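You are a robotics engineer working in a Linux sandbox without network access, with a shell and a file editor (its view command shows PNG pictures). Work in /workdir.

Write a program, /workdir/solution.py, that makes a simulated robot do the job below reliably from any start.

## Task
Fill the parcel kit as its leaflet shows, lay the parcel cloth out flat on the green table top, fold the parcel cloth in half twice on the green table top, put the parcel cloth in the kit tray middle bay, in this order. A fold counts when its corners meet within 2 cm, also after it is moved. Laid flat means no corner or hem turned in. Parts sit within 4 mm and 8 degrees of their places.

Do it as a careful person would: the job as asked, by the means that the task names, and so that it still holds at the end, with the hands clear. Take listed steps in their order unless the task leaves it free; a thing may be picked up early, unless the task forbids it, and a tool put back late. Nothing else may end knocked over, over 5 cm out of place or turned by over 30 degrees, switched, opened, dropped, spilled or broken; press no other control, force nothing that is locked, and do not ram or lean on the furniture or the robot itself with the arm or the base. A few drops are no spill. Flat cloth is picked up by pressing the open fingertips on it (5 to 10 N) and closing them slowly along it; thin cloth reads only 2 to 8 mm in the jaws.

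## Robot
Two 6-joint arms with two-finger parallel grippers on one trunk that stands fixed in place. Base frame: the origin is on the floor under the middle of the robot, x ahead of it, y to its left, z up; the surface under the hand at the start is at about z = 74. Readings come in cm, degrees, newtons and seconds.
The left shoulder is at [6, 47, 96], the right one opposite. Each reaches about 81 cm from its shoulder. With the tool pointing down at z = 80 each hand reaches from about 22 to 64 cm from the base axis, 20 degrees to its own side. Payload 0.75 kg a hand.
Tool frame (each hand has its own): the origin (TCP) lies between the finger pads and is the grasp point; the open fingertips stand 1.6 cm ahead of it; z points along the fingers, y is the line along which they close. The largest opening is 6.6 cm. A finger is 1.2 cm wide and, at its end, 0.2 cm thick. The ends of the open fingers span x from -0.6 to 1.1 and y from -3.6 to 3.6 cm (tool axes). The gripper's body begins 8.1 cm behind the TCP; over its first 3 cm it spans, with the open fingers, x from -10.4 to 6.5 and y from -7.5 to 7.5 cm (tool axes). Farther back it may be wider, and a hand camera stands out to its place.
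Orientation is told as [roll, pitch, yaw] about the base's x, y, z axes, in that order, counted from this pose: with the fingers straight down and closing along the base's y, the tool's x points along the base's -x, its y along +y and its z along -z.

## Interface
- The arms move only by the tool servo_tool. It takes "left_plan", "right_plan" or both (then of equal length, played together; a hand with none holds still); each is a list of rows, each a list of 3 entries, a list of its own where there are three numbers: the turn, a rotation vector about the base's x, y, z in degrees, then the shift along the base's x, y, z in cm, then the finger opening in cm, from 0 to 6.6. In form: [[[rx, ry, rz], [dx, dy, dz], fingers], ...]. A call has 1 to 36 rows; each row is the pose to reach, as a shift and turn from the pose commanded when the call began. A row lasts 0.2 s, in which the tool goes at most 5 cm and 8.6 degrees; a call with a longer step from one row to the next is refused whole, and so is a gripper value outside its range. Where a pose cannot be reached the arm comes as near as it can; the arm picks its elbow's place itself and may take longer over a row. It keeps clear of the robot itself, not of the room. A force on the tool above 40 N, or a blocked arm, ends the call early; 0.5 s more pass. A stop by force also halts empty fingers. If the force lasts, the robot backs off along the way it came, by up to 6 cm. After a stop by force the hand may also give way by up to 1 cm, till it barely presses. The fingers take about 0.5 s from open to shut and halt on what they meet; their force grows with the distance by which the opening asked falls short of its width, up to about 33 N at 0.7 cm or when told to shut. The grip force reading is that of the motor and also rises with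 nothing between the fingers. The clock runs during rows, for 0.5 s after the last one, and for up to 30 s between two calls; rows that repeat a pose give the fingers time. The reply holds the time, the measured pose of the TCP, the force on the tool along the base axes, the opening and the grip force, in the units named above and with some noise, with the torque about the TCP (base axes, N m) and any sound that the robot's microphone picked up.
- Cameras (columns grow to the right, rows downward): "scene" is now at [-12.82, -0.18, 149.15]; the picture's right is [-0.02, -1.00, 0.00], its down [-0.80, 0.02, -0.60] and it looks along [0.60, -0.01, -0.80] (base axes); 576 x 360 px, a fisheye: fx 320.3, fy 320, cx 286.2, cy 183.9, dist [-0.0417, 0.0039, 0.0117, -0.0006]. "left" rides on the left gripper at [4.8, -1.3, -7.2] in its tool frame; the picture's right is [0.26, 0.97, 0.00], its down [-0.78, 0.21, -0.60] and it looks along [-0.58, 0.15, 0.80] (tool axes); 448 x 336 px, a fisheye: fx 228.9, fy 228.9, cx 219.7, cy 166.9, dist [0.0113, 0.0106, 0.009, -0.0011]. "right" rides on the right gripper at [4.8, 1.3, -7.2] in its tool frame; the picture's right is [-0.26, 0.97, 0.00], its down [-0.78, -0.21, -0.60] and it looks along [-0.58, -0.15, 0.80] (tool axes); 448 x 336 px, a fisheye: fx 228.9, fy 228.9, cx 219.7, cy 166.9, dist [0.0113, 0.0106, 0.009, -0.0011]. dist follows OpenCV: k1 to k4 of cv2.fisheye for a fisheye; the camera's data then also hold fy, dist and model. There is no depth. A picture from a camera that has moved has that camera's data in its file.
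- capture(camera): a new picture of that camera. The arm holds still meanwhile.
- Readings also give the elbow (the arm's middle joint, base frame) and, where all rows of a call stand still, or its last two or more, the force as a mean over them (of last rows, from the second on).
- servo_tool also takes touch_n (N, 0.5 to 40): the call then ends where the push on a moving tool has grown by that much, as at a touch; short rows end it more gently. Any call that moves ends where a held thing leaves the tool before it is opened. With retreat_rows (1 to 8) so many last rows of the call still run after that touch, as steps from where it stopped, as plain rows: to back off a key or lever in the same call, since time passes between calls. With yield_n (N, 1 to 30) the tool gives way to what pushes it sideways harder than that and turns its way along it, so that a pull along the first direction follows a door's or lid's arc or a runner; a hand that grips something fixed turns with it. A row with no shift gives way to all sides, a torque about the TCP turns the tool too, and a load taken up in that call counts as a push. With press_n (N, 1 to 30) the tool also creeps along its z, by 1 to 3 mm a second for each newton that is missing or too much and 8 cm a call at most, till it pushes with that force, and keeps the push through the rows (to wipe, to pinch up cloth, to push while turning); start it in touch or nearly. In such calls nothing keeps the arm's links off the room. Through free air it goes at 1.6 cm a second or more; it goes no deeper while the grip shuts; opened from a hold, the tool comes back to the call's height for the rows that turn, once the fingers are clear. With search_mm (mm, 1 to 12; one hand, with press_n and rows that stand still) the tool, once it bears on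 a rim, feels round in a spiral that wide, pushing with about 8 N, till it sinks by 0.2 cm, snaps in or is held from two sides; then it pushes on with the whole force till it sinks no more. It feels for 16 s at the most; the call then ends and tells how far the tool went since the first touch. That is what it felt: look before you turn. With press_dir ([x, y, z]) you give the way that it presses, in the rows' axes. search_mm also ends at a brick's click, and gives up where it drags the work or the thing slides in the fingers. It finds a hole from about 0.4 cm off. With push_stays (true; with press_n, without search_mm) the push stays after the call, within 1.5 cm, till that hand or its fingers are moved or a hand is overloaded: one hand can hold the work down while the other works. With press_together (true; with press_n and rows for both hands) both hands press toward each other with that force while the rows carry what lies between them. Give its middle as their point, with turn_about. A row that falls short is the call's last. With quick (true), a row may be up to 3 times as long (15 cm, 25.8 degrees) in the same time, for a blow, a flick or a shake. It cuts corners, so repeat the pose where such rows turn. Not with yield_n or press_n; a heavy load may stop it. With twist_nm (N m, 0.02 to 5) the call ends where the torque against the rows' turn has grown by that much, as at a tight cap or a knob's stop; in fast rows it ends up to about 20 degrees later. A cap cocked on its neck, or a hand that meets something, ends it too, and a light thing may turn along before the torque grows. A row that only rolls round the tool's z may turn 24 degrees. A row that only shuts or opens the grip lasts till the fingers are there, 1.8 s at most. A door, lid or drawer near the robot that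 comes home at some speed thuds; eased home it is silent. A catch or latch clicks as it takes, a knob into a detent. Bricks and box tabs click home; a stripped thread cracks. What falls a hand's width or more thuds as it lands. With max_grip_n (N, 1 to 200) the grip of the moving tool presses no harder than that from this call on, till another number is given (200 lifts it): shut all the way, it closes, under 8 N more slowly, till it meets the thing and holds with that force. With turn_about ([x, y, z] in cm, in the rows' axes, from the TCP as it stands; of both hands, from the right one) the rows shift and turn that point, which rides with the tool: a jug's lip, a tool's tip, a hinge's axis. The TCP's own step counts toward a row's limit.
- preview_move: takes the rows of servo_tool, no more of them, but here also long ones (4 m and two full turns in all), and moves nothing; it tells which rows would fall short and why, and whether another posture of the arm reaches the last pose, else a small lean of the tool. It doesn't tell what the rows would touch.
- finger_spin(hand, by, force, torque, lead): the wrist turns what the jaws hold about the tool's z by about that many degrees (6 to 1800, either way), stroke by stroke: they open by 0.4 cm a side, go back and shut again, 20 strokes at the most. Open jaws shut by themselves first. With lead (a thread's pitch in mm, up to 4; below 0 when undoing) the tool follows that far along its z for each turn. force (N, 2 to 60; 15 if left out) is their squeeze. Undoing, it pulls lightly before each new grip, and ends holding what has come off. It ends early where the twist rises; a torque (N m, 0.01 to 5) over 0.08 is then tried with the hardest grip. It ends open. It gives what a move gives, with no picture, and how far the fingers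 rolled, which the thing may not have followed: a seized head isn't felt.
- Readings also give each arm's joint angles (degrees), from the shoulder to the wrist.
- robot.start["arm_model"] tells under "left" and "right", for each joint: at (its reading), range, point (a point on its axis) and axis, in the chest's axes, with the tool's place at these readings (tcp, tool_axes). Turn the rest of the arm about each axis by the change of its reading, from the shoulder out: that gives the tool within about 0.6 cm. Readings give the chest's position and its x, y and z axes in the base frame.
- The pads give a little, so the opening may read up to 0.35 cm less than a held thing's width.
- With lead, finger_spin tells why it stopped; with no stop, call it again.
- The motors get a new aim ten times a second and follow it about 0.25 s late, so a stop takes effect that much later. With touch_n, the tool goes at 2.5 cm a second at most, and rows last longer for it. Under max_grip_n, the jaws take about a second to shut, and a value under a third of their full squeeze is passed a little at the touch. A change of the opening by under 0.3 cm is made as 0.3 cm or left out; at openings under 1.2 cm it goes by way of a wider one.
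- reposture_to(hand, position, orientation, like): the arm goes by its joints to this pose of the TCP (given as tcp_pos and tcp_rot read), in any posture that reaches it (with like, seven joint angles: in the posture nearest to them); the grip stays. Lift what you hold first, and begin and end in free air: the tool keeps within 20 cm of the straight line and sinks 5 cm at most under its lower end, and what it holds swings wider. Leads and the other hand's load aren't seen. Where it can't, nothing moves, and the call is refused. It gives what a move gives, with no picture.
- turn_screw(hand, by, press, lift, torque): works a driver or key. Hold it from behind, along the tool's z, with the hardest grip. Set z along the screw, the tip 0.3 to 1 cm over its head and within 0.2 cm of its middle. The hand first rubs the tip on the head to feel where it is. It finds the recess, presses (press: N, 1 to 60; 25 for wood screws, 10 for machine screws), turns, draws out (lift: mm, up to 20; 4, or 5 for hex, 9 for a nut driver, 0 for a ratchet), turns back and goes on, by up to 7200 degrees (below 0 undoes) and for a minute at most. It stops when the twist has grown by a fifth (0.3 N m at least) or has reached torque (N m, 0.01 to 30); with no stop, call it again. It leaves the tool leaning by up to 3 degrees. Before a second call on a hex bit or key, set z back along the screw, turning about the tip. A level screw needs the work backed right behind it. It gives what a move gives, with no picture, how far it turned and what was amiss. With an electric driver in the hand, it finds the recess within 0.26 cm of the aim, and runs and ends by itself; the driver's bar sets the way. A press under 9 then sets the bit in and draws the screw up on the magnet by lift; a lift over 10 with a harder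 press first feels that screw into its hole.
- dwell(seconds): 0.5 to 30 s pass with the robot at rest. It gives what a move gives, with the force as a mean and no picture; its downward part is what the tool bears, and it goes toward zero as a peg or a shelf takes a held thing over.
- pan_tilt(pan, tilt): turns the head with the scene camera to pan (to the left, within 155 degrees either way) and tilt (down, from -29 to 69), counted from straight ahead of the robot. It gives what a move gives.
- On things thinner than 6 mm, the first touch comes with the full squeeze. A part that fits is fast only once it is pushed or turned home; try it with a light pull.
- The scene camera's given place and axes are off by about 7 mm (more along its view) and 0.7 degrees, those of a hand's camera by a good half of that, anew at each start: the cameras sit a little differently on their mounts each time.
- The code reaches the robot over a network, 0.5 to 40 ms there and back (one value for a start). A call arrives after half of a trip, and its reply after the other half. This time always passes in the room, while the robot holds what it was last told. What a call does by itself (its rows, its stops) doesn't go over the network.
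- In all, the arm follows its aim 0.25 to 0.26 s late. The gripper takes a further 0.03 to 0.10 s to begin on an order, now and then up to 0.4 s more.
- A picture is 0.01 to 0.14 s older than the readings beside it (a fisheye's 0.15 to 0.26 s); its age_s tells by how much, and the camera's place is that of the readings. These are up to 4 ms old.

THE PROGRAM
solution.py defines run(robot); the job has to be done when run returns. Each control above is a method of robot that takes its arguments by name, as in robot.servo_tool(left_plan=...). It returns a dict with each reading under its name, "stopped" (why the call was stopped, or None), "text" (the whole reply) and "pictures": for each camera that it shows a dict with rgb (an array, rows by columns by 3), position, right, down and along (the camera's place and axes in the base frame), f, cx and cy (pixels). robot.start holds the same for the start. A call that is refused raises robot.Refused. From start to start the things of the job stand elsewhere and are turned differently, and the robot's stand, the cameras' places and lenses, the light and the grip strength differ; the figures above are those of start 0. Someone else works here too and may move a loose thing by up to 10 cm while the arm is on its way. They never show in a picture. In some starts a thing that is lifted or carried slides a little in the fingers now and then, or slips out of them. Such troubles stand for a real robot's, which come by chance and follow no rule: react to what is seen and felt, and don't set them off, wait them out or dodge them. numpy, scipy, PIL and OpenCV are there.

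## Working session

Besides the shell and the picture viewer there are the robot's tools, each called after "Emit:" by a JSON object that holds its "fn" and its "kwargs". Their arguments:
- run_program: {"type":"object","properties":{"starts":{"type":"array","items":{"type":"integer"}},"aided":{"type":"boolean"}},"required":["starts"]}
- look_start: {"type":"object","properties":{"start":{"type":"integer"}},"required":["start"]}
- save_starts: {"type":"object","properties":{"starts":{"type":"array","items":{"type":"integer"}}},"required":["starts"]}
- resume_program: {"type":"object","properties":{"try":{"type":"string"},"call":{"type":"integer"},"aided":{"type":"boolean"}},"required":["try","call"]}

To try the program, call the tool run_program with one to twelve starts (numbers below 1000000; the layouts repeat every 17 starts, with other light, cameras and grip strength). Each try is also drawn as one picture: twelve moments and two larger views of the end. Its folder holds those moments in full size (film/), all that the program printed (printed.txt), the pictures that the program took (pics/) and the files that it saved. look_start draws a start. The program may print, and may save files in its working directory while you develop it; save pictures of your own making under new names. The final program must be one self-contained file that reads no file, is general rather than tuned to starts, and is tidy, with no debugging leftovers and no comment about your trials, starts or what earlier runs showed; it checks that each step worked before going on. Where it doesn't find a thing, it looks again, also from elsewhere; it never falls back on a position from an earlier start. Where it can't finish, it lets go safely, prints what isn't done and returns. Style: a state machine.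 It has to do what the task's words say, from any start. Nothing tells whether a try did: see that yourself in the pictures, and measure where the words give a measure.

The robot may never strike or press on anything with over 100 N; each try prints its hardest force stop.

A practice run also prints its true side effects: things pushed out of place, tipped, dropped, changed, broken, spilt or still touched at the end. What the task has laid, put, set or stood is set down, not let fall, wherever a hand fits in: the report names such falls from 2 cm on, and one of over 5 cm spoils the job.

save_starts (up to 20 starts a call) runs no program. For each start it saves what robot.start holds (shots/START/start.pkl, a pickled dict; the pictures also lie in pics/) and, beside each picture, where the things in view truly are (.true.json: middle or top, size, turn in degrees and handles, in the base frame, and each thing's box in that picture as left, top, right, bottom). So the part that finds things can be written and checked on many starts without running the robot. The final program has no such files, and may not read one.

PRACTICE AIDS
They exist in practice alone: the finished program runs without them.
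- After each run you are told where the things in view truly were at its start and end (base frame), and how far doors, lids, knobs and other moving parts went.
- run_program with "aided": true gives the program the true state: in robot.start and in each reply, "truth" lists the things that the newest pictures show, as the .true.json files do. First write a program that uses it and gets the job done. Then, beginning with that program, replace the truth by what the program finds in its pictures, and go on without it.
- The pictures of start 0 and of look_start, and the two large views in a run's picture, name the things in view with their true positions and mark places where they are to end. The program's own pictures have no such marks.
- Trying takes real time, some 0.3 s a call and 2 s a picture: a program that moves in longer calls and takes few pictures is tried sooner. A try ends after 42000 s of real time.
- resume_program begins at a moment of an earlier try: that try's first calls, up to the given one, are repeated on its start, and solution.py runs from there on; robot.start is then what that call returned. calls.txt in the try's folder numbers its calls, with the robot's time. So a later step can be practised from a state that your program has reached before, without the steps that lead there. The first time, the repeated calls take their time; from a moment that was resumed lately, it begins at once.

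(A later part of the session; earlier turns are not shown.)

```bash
            arm.grip = OPEN
        if points is None:
            rig.park(*rig.arms)
            finder.overview()
            points = self.seen(self.picture()).rim[::10]
        middle, views = points.mean(0), []
        wanted = {arm: points[np.sign(arm.shoulder[1]) * (points - middle)[:, 1] > -3] for arm in rig.arms}
        for distance in (36, 30, 38):
            goals = {arm: rig.viewpoint(arm, on_table((own.min(0) + own.max(0)) / 2), distance,
                                        pitches=(-15, -30, -45, 0), points=on_table(own)) for arm, own in wanted.items()}
            goals = {arm: T for arm, T in goals.items() if T is not None}
            crowded = len(goals) == 2 and apart(*(arm.balls(T, OPEN) for arm, T in goals.items())) < 4
            for group in [{arm: T} for arm, T in goals.items()] if crowded else [goals]:
                rig.go_all(({rig.other(arm): rig.other(arm).park for arm in group} if crowded else {}) | group)
                views += [self.picture(arm) for arm in group]
            self.scene = self.picture()
            self.outline = self.seen(self.scene, *views)
            hidden = self.outline.rim[~self.outline.sure]
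            if len(hidden) < 12:
                break
            hidden = hidden[norm(hidden - hidden[len(hidden) // 2]) < 15]
            wanted = {min(rig.arms, key=lambda arm: norm(arm.shoulder[:2] - hidden.mean(0))): hidden}
        finder.cloth.shape, finder.cloth.T = Heap(self.outline.chart, self.outline.mask), np.eye(4)
        dbg.outline(self, [self.scene] + views)  # DBG

    def approach(self, grabs, poses):
        """Brings the hands over their pinches, and makes sure that the cloth still lies as it did."""
        self.hands.hover(grabs, poses)
        now = self.seen(*map(self.picture, grabs))
        inner = cv2.erode(np.uint8(self.outline.mask), np.ones((7, 7))) > 0
        gone = (inner & (now.seen > 0) & (now.values < 0.2)).sum() * Outline.STEP ** 2
        log('gone', gone)  # DBG
        if gone > 15:
            raise Retry("the cloth has been moved")

    def inspect(self):
        """Tells the step that the cloth is ready for."""
        self.look()
        folds = len(self.openings)
        fault = self.outline.fault(self.SIZES[folds], *((1.0, 1.2), (2.2, 3.5), (2.8, 3.5))[folds], folds == 0)
        if fault:
            print(f"the cloth is not {'folded well' if folds else 'flat'} yet: {fault}")
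            self.openings = []
        return "spread" if fault else "fold" if folds < 2 else "stow"

    # ------------------------------------------------------------ spreading

    def pairs(self):
        """Pairs of corners, the most promising first."""
        found = []
        for a, b in itertools.combinations(self.outline.corners()[:7], 2):
            line = b.point - a.point
            value = (0.12 + a.score) * (0.12 + b.score)
            if max(abs(wrap(a.inward - heading(line))), abs(wrap(b.inward - heading(-line)))) < 25:
                value *= 0.35
            if self.lengthwise is not None and abs(wrap(heading(line) - self.lengthwise, 180)) < 20:
                value *= 3
            if self.tail is not None:
                value *= 1.25 ** sum((c.point - self.outline.middle) @ self.tail > 4 for c in (a, b))
            if norm(line) > 17:
                found.append((value, a, b))
        return sorted(found, key=lambda entry: -entry[0])

    @staticmethod
    def corner_grab(corner):
        return Grab(corner.point + 2.3 * turn(2, corner.inward)[:, 0], corner.inward + 90, 4.2,
                    slack=30 if corner.score > 0.2 else 45)

    def lift_plan(self, corners):
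        """The grabs that bring two corners up side by side, and to which side the cloth will trail from them."""
        left, right = self.rig.arms
        grabs = {arm: self.corner_grab(corner) for arm, corner in corners.items()}
        line, middle = grabs[left].point - grabs[right].point, (grabs[left].point + grabs[right].point) / 2
        body = sum(c.score * turn(2, c.inward)[:, 0] for c in corners.values()) + 0.02 * (self.outline.middle - middle)
        sense, swivel = np.sign(np.cross(body, line)[2]), wrap(90 - heading(line))
        shares = np.array([0, 0.33, 0.66, 1])
        centres = middle + shares[:, None] * (on_table((36, 3)) - middle) + (7 + 25 * shares[:, None]) * Z
        for arm, side in ((left, 1), (right, -1)):
            spin = np.clip(wrap(90 - 90 * sense - 45 * side * sense - corners[arm].inward - swivel), -50, 50)
            grabs[arm].stops = [*(centres + side * 0.46 * turn(2, shares * swivel) @ line),
                                on_table((35 - 12 * sense, 4 + 18 * side), 1)]
            grabs[arm].spins = np.r_[shares, 1] * (swivel + spin)
        return grabs, sense

    def choose(self):
        """The best pair of corners that the hands can take: grabs, plan and side; None if there is none."""
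        left, right = self.rig.arms
        pairs, ease, options = self.pairs(), {}, []
        for value, a, b in pairs:
            for corners in ({left: a, right: b}, {left: b, right: a}):
                for key in corners.items():
                    if key not in ease:
                        ease[key] = self.hands.ease(key[0], self.corner_grab(key[1]))
                if unit(corners[left].point - corners[right].point)[1] > -0.45 and value > 0.18 * pairs[0][0]:
                    options.append((sum(ease[key] for key in corners.items()) / 4 - np.log(value), corners))
        for cost, corners in sorted(options, key=lambda entry: entry[0])[:4]:
            if np.isfinite(cost):
                grabs, sense = self.lift_plan(corners)
                effort, plan = self.hands.plan(grabs)
                log('pair', cost, effort, sense, [(a.name, c.point[:2], c.inward, c.score) for a, c in corners.items()])  # DBG
                if plan:
                    return grabs, plan, sense
        return None

    def hang(self, tips):
        """How far the cloth hangs down from the hand on whose side it is shorter."""
        view, lengths = self.picture(), []
        for tip, other in (tips, tips[::-1]):
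            drops = np.arange(45, 15, -0.5)
            points = tip + np.arange(0, 5)[:, None, None] * unit(other - tip) - drops[:, None] * Z
            covered = (sample(view.covered(), view.pixel(points)) * view.sees(points)).mean(0) > 0.3
            lengths.append(drops[covered.argmax()] if covered.any() else SHORT - 2.3)
        log('hang', lengths)  # DBG
        return np.clip(min(lengths), 22, LONG - 1)

    def spread(self):
        """Lifts two corners, stretches the cloth between them and lays it down trailing."""
        rig, hands = self.rig, self.hands
        self.rounds += 1
        choice = self.choose()
        if not choice or self.rounds % 6 == 0:
            return "fetch"
        grabs, plan, sense = choice
        self.approach(grabs, plan[0])
        hands.take(plan[0], 4.2)
        self.finder.cloth.T = None
        hands.carry(plan[1:-1], 2.5)
        span = hands.stretch(plan[-2])
        long_side = 32.5 < span < 40
        sides = dict(zip(rig.arms, (span / 2 * Y, -span / 2 * Y)))
        if long_side:
            near = np.clip(self.board - SHORT - 4.4, self.finder.front + 1.3, max(22, self.finder.front + 1.3))
            far, length, slack, y = near + SHORT, SHORT - 2.3, 0.0, 5
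        else:
            near, far, length, y = 24.0, min(self.board - 3.5, 48.5), 23.0, 1
            if span < 40:
                hands.carry(hands.onward({arm: [on_table((35, y), 44) + side] for arm, side in sides.items()}), 2.5)
                length = self.hang([apply(arm.tcp, PAD) for arm in rig.arms])
            slack = max(0, length + 2.3 - (far - near))
        end = on_table((near + 2.3 if sense > 0 else far - 2.3, y), 0.7)
        way = trailing(end, sense * X, length, 3.0 if sense > 0 else np.clip(near - 18.8, 1, 3), slack)
        log('lay', span, sense, near, far, length, slack)  # DBG
        hands.carry(hands.onward({arm: way + side for arm, side in sides.items()}))
        hands.release(rig.arms, 5.0, TABLE + 0.05)
        self.tail = sense * X
        self.lengthwise = 90 if long_side else 0 if length > 35 and span > 22 else None
        self.expect(on_table(((near + far) / 2, y)), X * (far - near), Y * max(span + 4.5, 34))
        return "inspect"

    def expect(self, middle, one, other):
        """Notes a rectangle as the place where the cloth should now be."""
        shares = mesh(*[np.linspace(-0.54, 0.54, 7)] * 2)
        points = (middle + shares[np.abs(shares).max(1) > 0.5] @ (one, other))[:, :2]
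        self.expected = np.maximum(points, (self.finder.front + 0.8, -np.inf))

    def fetch(self):
        """Brings the cloth within reach of both hands, or shakes it up, by taking it with one."""
        rig, hands, options = self.rig, self.hands, []
        middle, shake = self.outline.middle, self.rounds % 6 == 0
        for corner, arm in itertools.product(self.outline.corners()[:7], rig.arms):
            grab = self.corner_grab(corner)
            lead = unit(on_table((36, 3)) - middle)
            end = on_table((36, 3), 1) + 9 * lead
            grab.stops = [grab.point + 6 * Z, *([on_table((33, 3 - 8 * arm.sign), 44)] * shake), end + 6 * Z, end]
            grab.spins = np.zeros(len(grab.stops))
            options.append((hands.ease(arm, grab) / 3 - 3 * unit(corner.point - middle) @ lead - corner.score, arm, grab))
        for _, arm, grab in sorted(options, key=lambda entry: entry[0])[:6]:
            plan = hands.plan({arm: grab})[1]
            if plan:
                log('fetch', arm.name, grab.point, grab.stops[-1])  # DBG
                self.approach({arm: grab}, plan[0])
                hands.take(plan[0], 4.2)
                self.finder.cloth.T = self.lengthwise = self.tail = None
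                hands.carry(plan[1:], 2.5)
                hands.release([arm], 4.0)
                return "inspect"
        raise Retry("no hand reaches the cloth")

    # ------------------------------------------------------------ folding

    def fold_ways(self, crease, half):
        """Ways to fold: which hand takes which end of the crease, and where the cloth is laid and trails to."""
        left, right = self.rig.arms
        near = max(self.finder.front + 2, 23.5)
        depth = norm(crease[0] - crease[1]) / 2 + 2.5
        x = np.clip(self.board - 4 - depth, self.finder.front + 1.5 + depth, max(34, self.finder.front + 1.5 + depth))
        lays = [((near, 3), X), ((x, half / 2 + 1), -Y), ((x, 1 - half / 2 + 4), Y), ((near + half, 3), -X)]
        for place, away in lays if not self.openings else lays[1:3] + lays[::3]:
            for ends in (crease, crease[::-1]):
                line = ends[0] - ends[1]
                swivel = wrap((90 if away[0] else 0 if line[0] > 0 else 180) - heading(line))
                if unit(line)[1] > -0.45:
                    yield dict(zip((left, right), ends)), swivel, on_table(place, 0.7), away

    @staticmethod
    def fold_stops(ends, swivel, place, away, half, gathered):
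        """The stops and spins that lift the cloth by these points of its crease and lay it down trailing."""
        middle, stops = np.mean(list(ends.values()), 0), {}
        shares = np.array([0, 0, 0.33, 0.66])
        for arm, point in ends.items():
            length = half - gathered[arm]
            way = trailing(place + (gathered[arm] - 0.4) * away, away, length, 2.5)
            centres = middle + shares[:, None] * (way[0] - middle)
            centres[:, 2] = TABLE + np.array([0.5 * length] + [length + 3.2] * 3)
            stops[arm] = np.vstack([centres + turn(2, shares * swivel) @ (point - middle),
                                    way + turn(2, swivel) @ (point - middle)])
        return stops, swivel * np.r_[shares, np.ones(len(way))]

    def drift(self, edges, points, across, gathered):
        """At these points of the crease: how far the middle between the free edges has moved, and each edge inward."""
        now, shares, moves = self.seen(self.picture()), np.linspace(0.03, 0.97, 48), []
        for a, b in edges:
            out = np.sign((a - self.outline.middle) @ across)
            sense = np.sign(np.cross(b - a, Z) @ across) * out
            a, b, own = (a, b, shares) if sense > 0 else (b, a, 1 - shares)
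            inset = gathered * out * across
            moves.append(out * (now.border(a - inset, b - inset, own, 2.8) - gathered - self.before.border(a, b, own, 1.5)))
        a, b = np.mean(edges, 0)
        at = (np.array(points) - a) @ (b - a) / norm(b - a) ** 2
        ends = [straight(shares, values) for values in ((moves[0] + moves[1]) / 2, np.abs(moves[0] - moves[1]) / 2)]
        log('drift', [m[1::4].round(1).tolist() for m in moves], ends)  # DBG
        return [np.nan_to_num(np.interp(at, (0, 1), pair), nan=usual) for pair, usual in zip(ends, (0, gathered))]

    def fold(self):
        """Pinches the middles of the long sides, so that the halves hang face to face, and lays them down."""
        rig, hands = self.rig, self.hands
        quad, layers = self.outline.quad(), len(self.openings) + 1
        quad = quad if norm(quad[0] - quad[1]) > norm(quad[1] - quad[2]) else np.roll(quad, 1, 0)
        middle, edges = quad.mean(0), np.array([quad[[0, 3]], quad[[1, 2]]])
        length, width = edges[1].mean(0) - edges[0].mean(0), (edges[:, 1] - edges[:, 0]).mean(0)
        along = unit(2 * unit(np.cross(Z, length)) + unit(width))
        half, opening = norm(length) / 2, 5.5
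        self.before = self.seen(self.scene)
        best = (np.inf,)
        for inset in (2.0 + 0.3 * layers, 3.6):
            crease = middle + np.outer((1, -1), (norm(width) / 2 - inset) * along)
            for ends, swivel, place, away in self.fold_ways(crease, half):
                if best[0] > 6:
                    top = np.cross(along, Z) * np.sign(turn(2, swivel) @ np.cross(along, Z) @ away)
                    ends = {arm: point + self.LAYER * layers / 2 * top for arm, point in ends.items()}
                    stops, spins = self.fold_stops(ends, swivel, place, away, half, dict.fromkeys(ends, opening / 2))
                    grabs = {arm: Grab(point, heading(top), opening, stops[arm], spins) for arm, point in ends.items()}
                    cost, plan = hands.plan(grabs)
                    log('fold way', inset, swivel, place[:2], away[:2], ends[rig.left][:2], cost)  # DBG
                    best = min(best, (cost, plan, grabs, ends, swivel, place, away, top), key=lambda entry: entry[0])
        if len(best) == 1:
            raise Retry("the hands cannot reach the crease")
        _, plan, grabs, ends, swivel, place, away, top = best
        log('fold plan', [list(p.values()) for p in (plan[0], plan[-1])])  # DBG
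        self.approach(grabs, plan[0])
        gathered = self.grip_crease(plan[0], ends, edges, top, opening, layers)
        self.finder.cloth.T = None
        held = {arm: on_table(apply(arm.tcp, PAD)) for arm in ends}
        hands.carry(hands.onward(*self.fold_stops(held, swivel, place, away, half, gathered)))
        dbg.shots(self, 'laid')  # DBG
        hands.release(rig.arms, 2.0)
        self.openings = [turn(2, swivel) @ old for old in self.openings] + [away]
        self.expect(place + half / 2 * away, half * away, turn(2, swivel) @ width)
        return "inspect"

    def grip_crease(self, poses, ends, edges, across, opening, layers):
        """Pinches until both hands hold all layers midway between the free edges; tells what each has gathered."""
        rig, hands, arms = self.rig, self.hands, list(ends)
        due, gathered = arms, np.zeros(2)
        for attempt in range(5):
            hands.pinch({arm: poses[arm] for arm in due}, 9)
            shifts, gathered = self.drift(edges, list(ends.values()), across, gathered.mean() + len(due) * opening / 4)
            misses = {arm: (apply(arm.tcp, PAD) - ends[arm]) @ across - shift for arm, shift in zip(arms, shifts)}
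            log('crease', attempt, list(misses.values()), gathered, dbg.crease(self, across))  # DBG
            dbg.shots(self, 'pinched')  # DBG
            due = [arm for arm in arms if abs(misses[arm]) > 0.22 + 0.1 * attempt and gathered.max() < 6]
            if not due:
                hands.lift(arms, 1.6)
                due = [arm for arm in arms if arm.width < (0.29 if layers > 1 and attempt < 3 else 0.07)]
                if not due:
                    return dict(zip(arms, gathered))
            opening = 3.8
            hands.lift(due, 0.7)
            rig.fingers({arm: opening for arm in due}, step=1.2)
            shifts, gathered = self.drift(edges, list(ends.values()), across, gathered.mean())
            for arm, shift in zip(arms, shifts):
                poses[arm] = shifted(poses[arm], ((ends[arm] - apply(poses[arm], PAD)) @ across + shift) * across)
        raise Retry("the crease does not stay in the fingers")

    # ------------------------------------------------------------ stowing

    def stow(self):
        """Takes the packet next to its four corners, which keeps them together, and trails it into the middle bay."""
        rig, hands, finder, arm = self.rig, self.hands, self.finder, self.rig.right
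        quad = self.outline.quad()
        k = (quad @ sum(self.openings)).argmax()
        corner, middle = quad[k], quad.mean(0)
        length, width = sorted((quad[k - 1] - corner, quad[k - 3] - corner), key=lambda side: side @ self.openings[0])
        opening, inset, offset, skew = dbg.V.get('stow', (5.5, 2.4, 4.6, 0))  # DBG
        point = corner + inset * unit(length) + offset * unit(width)
        hang = norm(length) - inset + 1

        def stops(sense):
            T = finder.tray.T
            swivel = wrap(heading(sense * T[:, 0]) - heading(length))
            end = apply(T, (TRAY.FLOOR + 1.0) * Z) + turn(2, swivel) @ (point - middle)
            way = trailing(end, turn(2, swivel) @ unit(unit(length) + dbg.V.get('slant', 0.2) * unit(width)), hang, 1.0)
            up = on_table(point + 0.4 * length, hang + 5)
            high = [on_table(p, hang + 15) for p in (up, (up + way[0]) / 2, way[0])]
            return np.array([on_table(point + unit(length), 5), up, *high, *way]), swivel * np.r_[0, 0, 0.2, 0.6, [1] * 9]

        grabs = {sense: Grab(point, heading(width) + skew, opening, *stops(sense)) for sense in (1, -1)}
        plans = {sense: hands.plan({arm: grab}) for sense, grab in grabs.items()}
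        sense = min(plans, key=lambda s: plans[s][0] + np.abs(grabs[s].spins[-1]) / 180)
        plan = plans[sense][1]
        log('stow', point, corner, [(s, p[0]) for s, p in plans.items()], plan and [plan[0][arm], plan[-1][arm]])  # DBG
        if not plan:
            raise Retry("the right hand cannot take the packet to the tray")
        self.approach({arm: grabs[sense]}, plan[0])
        hands.take(plan[0], opening, 0.5)
        dbg.shots(self, 'taken')  # DBG
        finder.cloth.T = None
        hands.carry(plan[1:6])
        dbg.shots(self, 'hanging')  # DBG
        hands.carry(plan[6:])
        dbg.shots(self, 'lying')  # DBG
        hands.release([arm], *dbg.V.get('release', (opening, TABLE + 0.7)))
        self.stowed = True
        return "finish"

E
python3 - <<'E'
s=open('/workdir/src/d_rig.py').read()
s=s.replace("""        for share in (0, 0.25, 1):
            if able.any():""","""        for share in (0,) if starts is poses else (0, 0.25, 1):
            if able.any():""")
s=s.replace("""            view.hide_fingers(arm.tcp, arm.width)
""","""            view.hide_fingers(arm.tcp, arm.width)
            if arm.width > OPEN - 0.2:
                arm.sight = copy.copy(view)
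                view.hidden = view.hidden.copy()
""")
s=s.replace('''pitches=(15, 0, 30, -15, -30, -45), rolls=(0,)):
        """A tool pose from which the camera has the target in the free part of its picture."""''','''pitches=(15, 0, 30, -15, -30, -45),
                  rolls=(0,), points=None):
        """A tool pose from which the camera has the target, and most of the points, in the free part of its picture."""''')
s=s.replace("""        return poses[cost.argmin()] if cost.min() < 100 else None""","""        for k in np.flatnonzero(cost < 100) if points is not None else ():
            arm.sight.frame = poses[k] @ arm.mount
            cost[k] += 20 * (1 - arm.sight.sees(points).mean())
        return poses[cost.argmin()] if cost.min() < 100 else None""")
open('/workdir/src/d_rig.py','w').write(s)
s=open('/workdir/src/a_base.py').read()
s=s.replace("self.load = self.held = self.taken = None","self.load = self.held = self.taken = self.sight = None")
open('/workdir/src/a_base.py','w').write(s)
s=open('/workdir/src/e_outline.py').read()
s=s.replace("(0.3 + 0.7 * self.sure)","(0.12 + 0.88 * self.sure)")
s=s.replace('''    def fault(self, size, over, under):
        """What keeps the outline from being a rectangle of this size, within these margins; None if nothing."""''','''    def fault(self, size, over, under, flat):
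        """What keeps the outline from being a rectangle of this size, within these margins; None if nothing."""''')
s=s.replace("if max(-depths.min(), depths[clear].max()) > 1.3:","if max(-depths.min(), depths[clear].max()) > (1.3 if flat else 2.5):")
s=s.replace("if max(tips) > 2.8:","if flat and max(tips) > 2.8:")
s=s.replace("tips = [min([9] + [norm(c.point - corner) for c in self.corners() if c.score > 0.1]) for corner in quad]","sharp = [corner.point for corner in self.corners() if corner.score > 0.06]\n        tips = [min((norm(point - corner) for point in sharp), default=np.inf) for corner in quad]")
open('/workdir/src/e_outline.py','w').write(s)
s=open('/workdir/src/z_job.py').read()
s=s.replace("""        self.calibrated = False
""","""        self.cloth = Cloth(self.rig, self.finder)
        self.calibrated = False
""",1)
s=s.replace('''if self.kit.slot else "finish"''','''if self.kit.slot else "inspect"''')
s=s.replace('''    def recover(self):
        """Frees''','''    def inspect(self):
        return self.cloth.inspect()

    def spread(self):
        return self.cloth.spread()

    def fetch(self):
        return self.cloth.fetch()

    def fold(self):
        return self.cloth.fold()

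    def stow(self):
        return self.cloth.stow()

    def regain(self):
        """Lays down whatever of the cloth the hands still hold."""
        self.cloth.put_down()
        return "inspect"

    def recover(self):
        """Frees''')
s=s.replace('''"recover": recover, "finish": finish}''','''"recover": recover, "inspect": inspect, "spread": spread,
              "fetch": fetch, "fold": fold, "stow": stow, "regain": regain, "finish": finish}''')
s=s.replace('''                state = "recover"
''','''                state = "recover" if self.kit.slot else "regain"
''')
open('/workdir/src/z_job.py','w').write(s)
s=open('/workdir/src/h_cloth.py').read()
s=s.replace('''    # ------------------------------------------------------------ folding
''','''    def put_down(self):
        """After a mishap: lowers what the hands still hold onto the middle of the table, and frees them."""
        rig, hands = self.rig, self.hands
        arms, self.expected = hands.holding, None
        for arm in rig.arms:
            if arm not in arms:
                rig.fingers({arm: max(arm.width, 3.0)})
                rig.rise(arm)
        if len(arms) == 1:
            rig.park(rig.other(arms[0]))
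        tips = {arm: apply(arm.tcp, PAD) for arm in arms}
        if any(tip[2] > TABLE + 4 for tip in tips.values()):
            middle, height = np.mean(list(tips.values()), 0), max(tip[2] for tip in tips.values()) - TABLE
            way = [on_table((44, 2), height), on_table((38, 2), height / 2), on_table((29, 2), 1)]
            if TRAY.beside(self.finder.tray.T, middle) < 5:
                way = [on_table(middle, 36), on_table((40, 2), 36)] + way[1:]
            hands.carry(hands.onward({arm: np.array(way) + (tip - middle) * (1, 1, 0) for arm, tip in tips.items()}))
            self.lengthwise = self.tail = None
        if arms:
            hands.release(arms, 3.5)

    # ------------------------------------------------------------ folding
''')
s=s.replace("self.outline = self.scene = self.expected = None","self.outline = self.scene = self.before = self.expected = None")
open('/workdir/src/h_cloth.py','w').write(s)
E
cat >> dev/dbg.py <<'E'
# ---- cloth
V={}; BIAS=[np.eye(4)]
def tc():
    return next((t for t in STATE.get('truth') or [] if t['name']=='parcel cloth'),None)
def own():
    t=tc(); return None if not t or 'own_corners' not in t else np.array(t['own_corners'])@BIAS[0][:3,:3].T+BIAS[0][:3,3]
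def view(c,v,name='v'):
    if ECHO[0] or QUIET[0]: return
    name+='-'+(v.arm.name if v.arm else 'scene'); snap(name,v.rgb)
    if V.get('keep'): keep('view%04d_%s'%(STATE['n'],name),dict(rgb=v.rgb,lens=v.lens,frame=v.frame,hidden=v.hidden,reference=v.reference,arm=v.arm and v.arm.name,truth=STATE.get('truth') or [],tcps=[b.tcp for b in c.rig.arms],bias=BIAS[0],tray=c.finder.tray.T,leaflet=c.finder.leaflet.T))
def status(name):
    C=own()
    if C is not None:
        D=np.linalg.norm(C[:,None,:2]-C[:,:2],axis=-1)
        log('TRUE',name,C.round(1).tolist(),'open',tc()['lies_open'],'top',tc()['top_z'],'d01 %.1f d32 %.1f d03 %.1f d12 %.1f max %.1f'%(D[0,1],D[3,2],D[0,3],D[1,2],D.max()))
def shots(c,name):
    if not V.get('shots'): return
    for a in [a for a in c.rig.arms if a.tcp[0,3]>18 and abs(a.tcp[1,3])<56][:2]+[None]*(name!='pinched'): view(c,c.rig.picture(a),name)
    status(name); log('widths',[a.width for a in c.rig.arms],[a.tcp[:3,3] for a in c.rig.arms])
def crease(c,across):
    C=own()
    if C is None: return ''
    out=[]
    for a,b in (c.rig.arms,c.rig.arms[::-1]):
        p,q=[x.tcp[:3,:3]@(.25,0,1.6)+x.tcp[:3,3] for x in (a,b)]; d=(C-p)@across; near=np.linalg.norm(C-p,axis=1)<np.linalg.norm(C-q,axis=1)
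        out.append(d[near].round(2).tolist())
    return 'true offsets %s'%out
def outline(c,vs):
    status('look')
    if ECHO[0] or QUIET[0]: return
    o=c.outline; m=o.middle; H=27; st=H/195; g=np.arange(H,-H,-st)[:390]; P=np.stack(np.meshgrid(g+m[0],g+m[1],[74.15],indexing='ij'),-1)[:,:,0]; acc=0;w=0
    for v in vs:
        k=v.sees(P)*(1/np.linalg.norm(P-v.eye,axis=-1))**8; u=v.pixel(P).astype(np.float32); acc=acc+k[...,None]*cv2.remap(v.rgb,u[...,0],u[...,1],cv2.INTER_LINEAR); w=w+k
    im=np.ascontiguousarray(np.uint8(acc/(w[...,None]+1e-40))); U=lambda p:(int(round((m[1]+H-p[1])/st)),int(round((m[0]+H-p[0])/st)))
    for p,s in zip(o.rim,o.sure): cv2.circle(im,U(p),0,(0,0,255) if s else (255,0,255))
    for k,p in enumerate(own() if own() is not None else []): cv2.circle(im,U(p),2,(255,0,0),-1); cv2.putText(im,str(k),U(p-(2,0,0)),0,.4,(255,0,0),1)
    for k in o.corners()[:6]:
        a=np.radians(k.inward); cv2.line(im,U(k.point),U(k.point+2.3*np.array([np.cos(a),np.sin(a),0])),(0,255,255),1); cv2.putText(im,'%d'%(100*k.score),U(k.point+(1,0,0)),0,.45,(255,255,0),1)
    cv2.putText(im,'%.0f %.0f'%tuple(m[:2]),(300,385),0,.45,(255,255,255),1); snap('top',im)
E
python3 dev/build.py; python3 -c "import ast;ast.parse(open('/workdir/dev/lib.py').read())"; cat dev/t11.py | head -30
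```

```text
# offline planner test on the true layouts; argv: starts, optional seed for shuffling things
import sys,pickle,json,glob,time; sys.path.insert(0,'/workdir/dev')
import dbg; dbg.QUIET[0]=True
from lib import *
class R: pass
def build(s):
    r=R(); r.start=pickle.load(open(f'/workdir/shots/{s}/start.pkl','rb')); rig=Rig(r); f=Finder(rig); kit=Kit(rig,f)
    ts={}
    for fn in sorted(glob.glob(f'/workdir/shots/{s}/pics/*.true.json')):
        for t in json.load(open(fn))['things']: ts[(t['name'],tuple(t.get('centre',t.get('top',[]))))]=t
    f.scene=View(r.start['pictures']['scene'],camera_pose(r.start['pictures']['scene']))
    f.leaflet.T=LEAFLET.search(f.scene)[1]
    for (n,c),t in ts.items():
        if n=='kit tray': f.tray.T=pose([*c[:2],77])
        if n=='parcel cloth':
            ch=Chart(f.LOW-4,f.HIGH+4,.5); m=np.zeros(ch.xy.shape[:2],np.uint8)
            cv2.fillConvexPoly(m,cv2.convexHull(np.int32(ch.cell(np.array(t['corners']+t['own_corners']))[:,::-1])),1)
            f.cloth.shape,f.cloth.T=Heap(ch,m>0),np.eye(4)
        for b in (f.black,f.pink):
            if n==b.shape.name: b.T=pose([*c[:2],78],turn(2,t['yaw']+90))
        p=next((p for p in f.parts if p.shape.name==n and p.T is None),None)
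        if p: p.T=p.shape.lying(np.array(c[:2]),t['yaw']) if n=='wax stick' else pose(on_table(c[:2]))
    for a in rig.arms: a.q=a.ik(a.park)[0]
    return rig,f,kit
def play(rig,f,kit):
    out=[];worst=0
    for _ in range(40):
        if not kit.slot: break
        t0=time.process_time()
        try: thing,(cost,arm,T,err)=kit.choose()
```

```bash
cd /workdir && wc -l src/*.py dev/*.py
```

```text
   324 src/a_base.py
   552 src/b_vision.py
    58 src/c_calib.py
   292 src/d_rig.py
   233 src/e_find.py
   122 src/e_outline.py
   450 src/f_kit.py
   200 src/g_cloth.py
   386 src/h_cloth.py
   133 src/z_job.py
     8 dev/build.py
    27 dev/cal1.py
    32 dev/cal2.py
     6 dev/cal2g.py
    34 dev/cal3.py
    32 dev/cal4.py
    27 dev/cam.py
    30 dev/carve.py
    31 dev/col.py
    33 dev/cv.py
    31 dev/d1.py
   110 dev/dbg.py
   101 dev/e1.py
   154 dev/e2.py
   160 dev/e3.py
   226 dev/e4.py
    38 dev/fake.py
    90 dev/fit0.py
    24 dev/kin.py
  2750 dev/lib.py
     6 dev/m.py
    20 dev/t1.py
     6 dev/t10.py
    47 dev/t11.py
     9 dev/t12.py
    14 dev/t13.py
    12 dev/t14.py
    12 dev/t15.py
    12 dev/t16.py
    11 dev/t17.py
    11 dev/t18.py
    10 dev/t2.py
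    40 dev/t3.py
    19 dev/t4.py
    21 dev/t5.py
    15 dev/t6.py
    13 dev/t7.py
    32 dev/t8.py
    19 dev/t9.py
  7023 total
```

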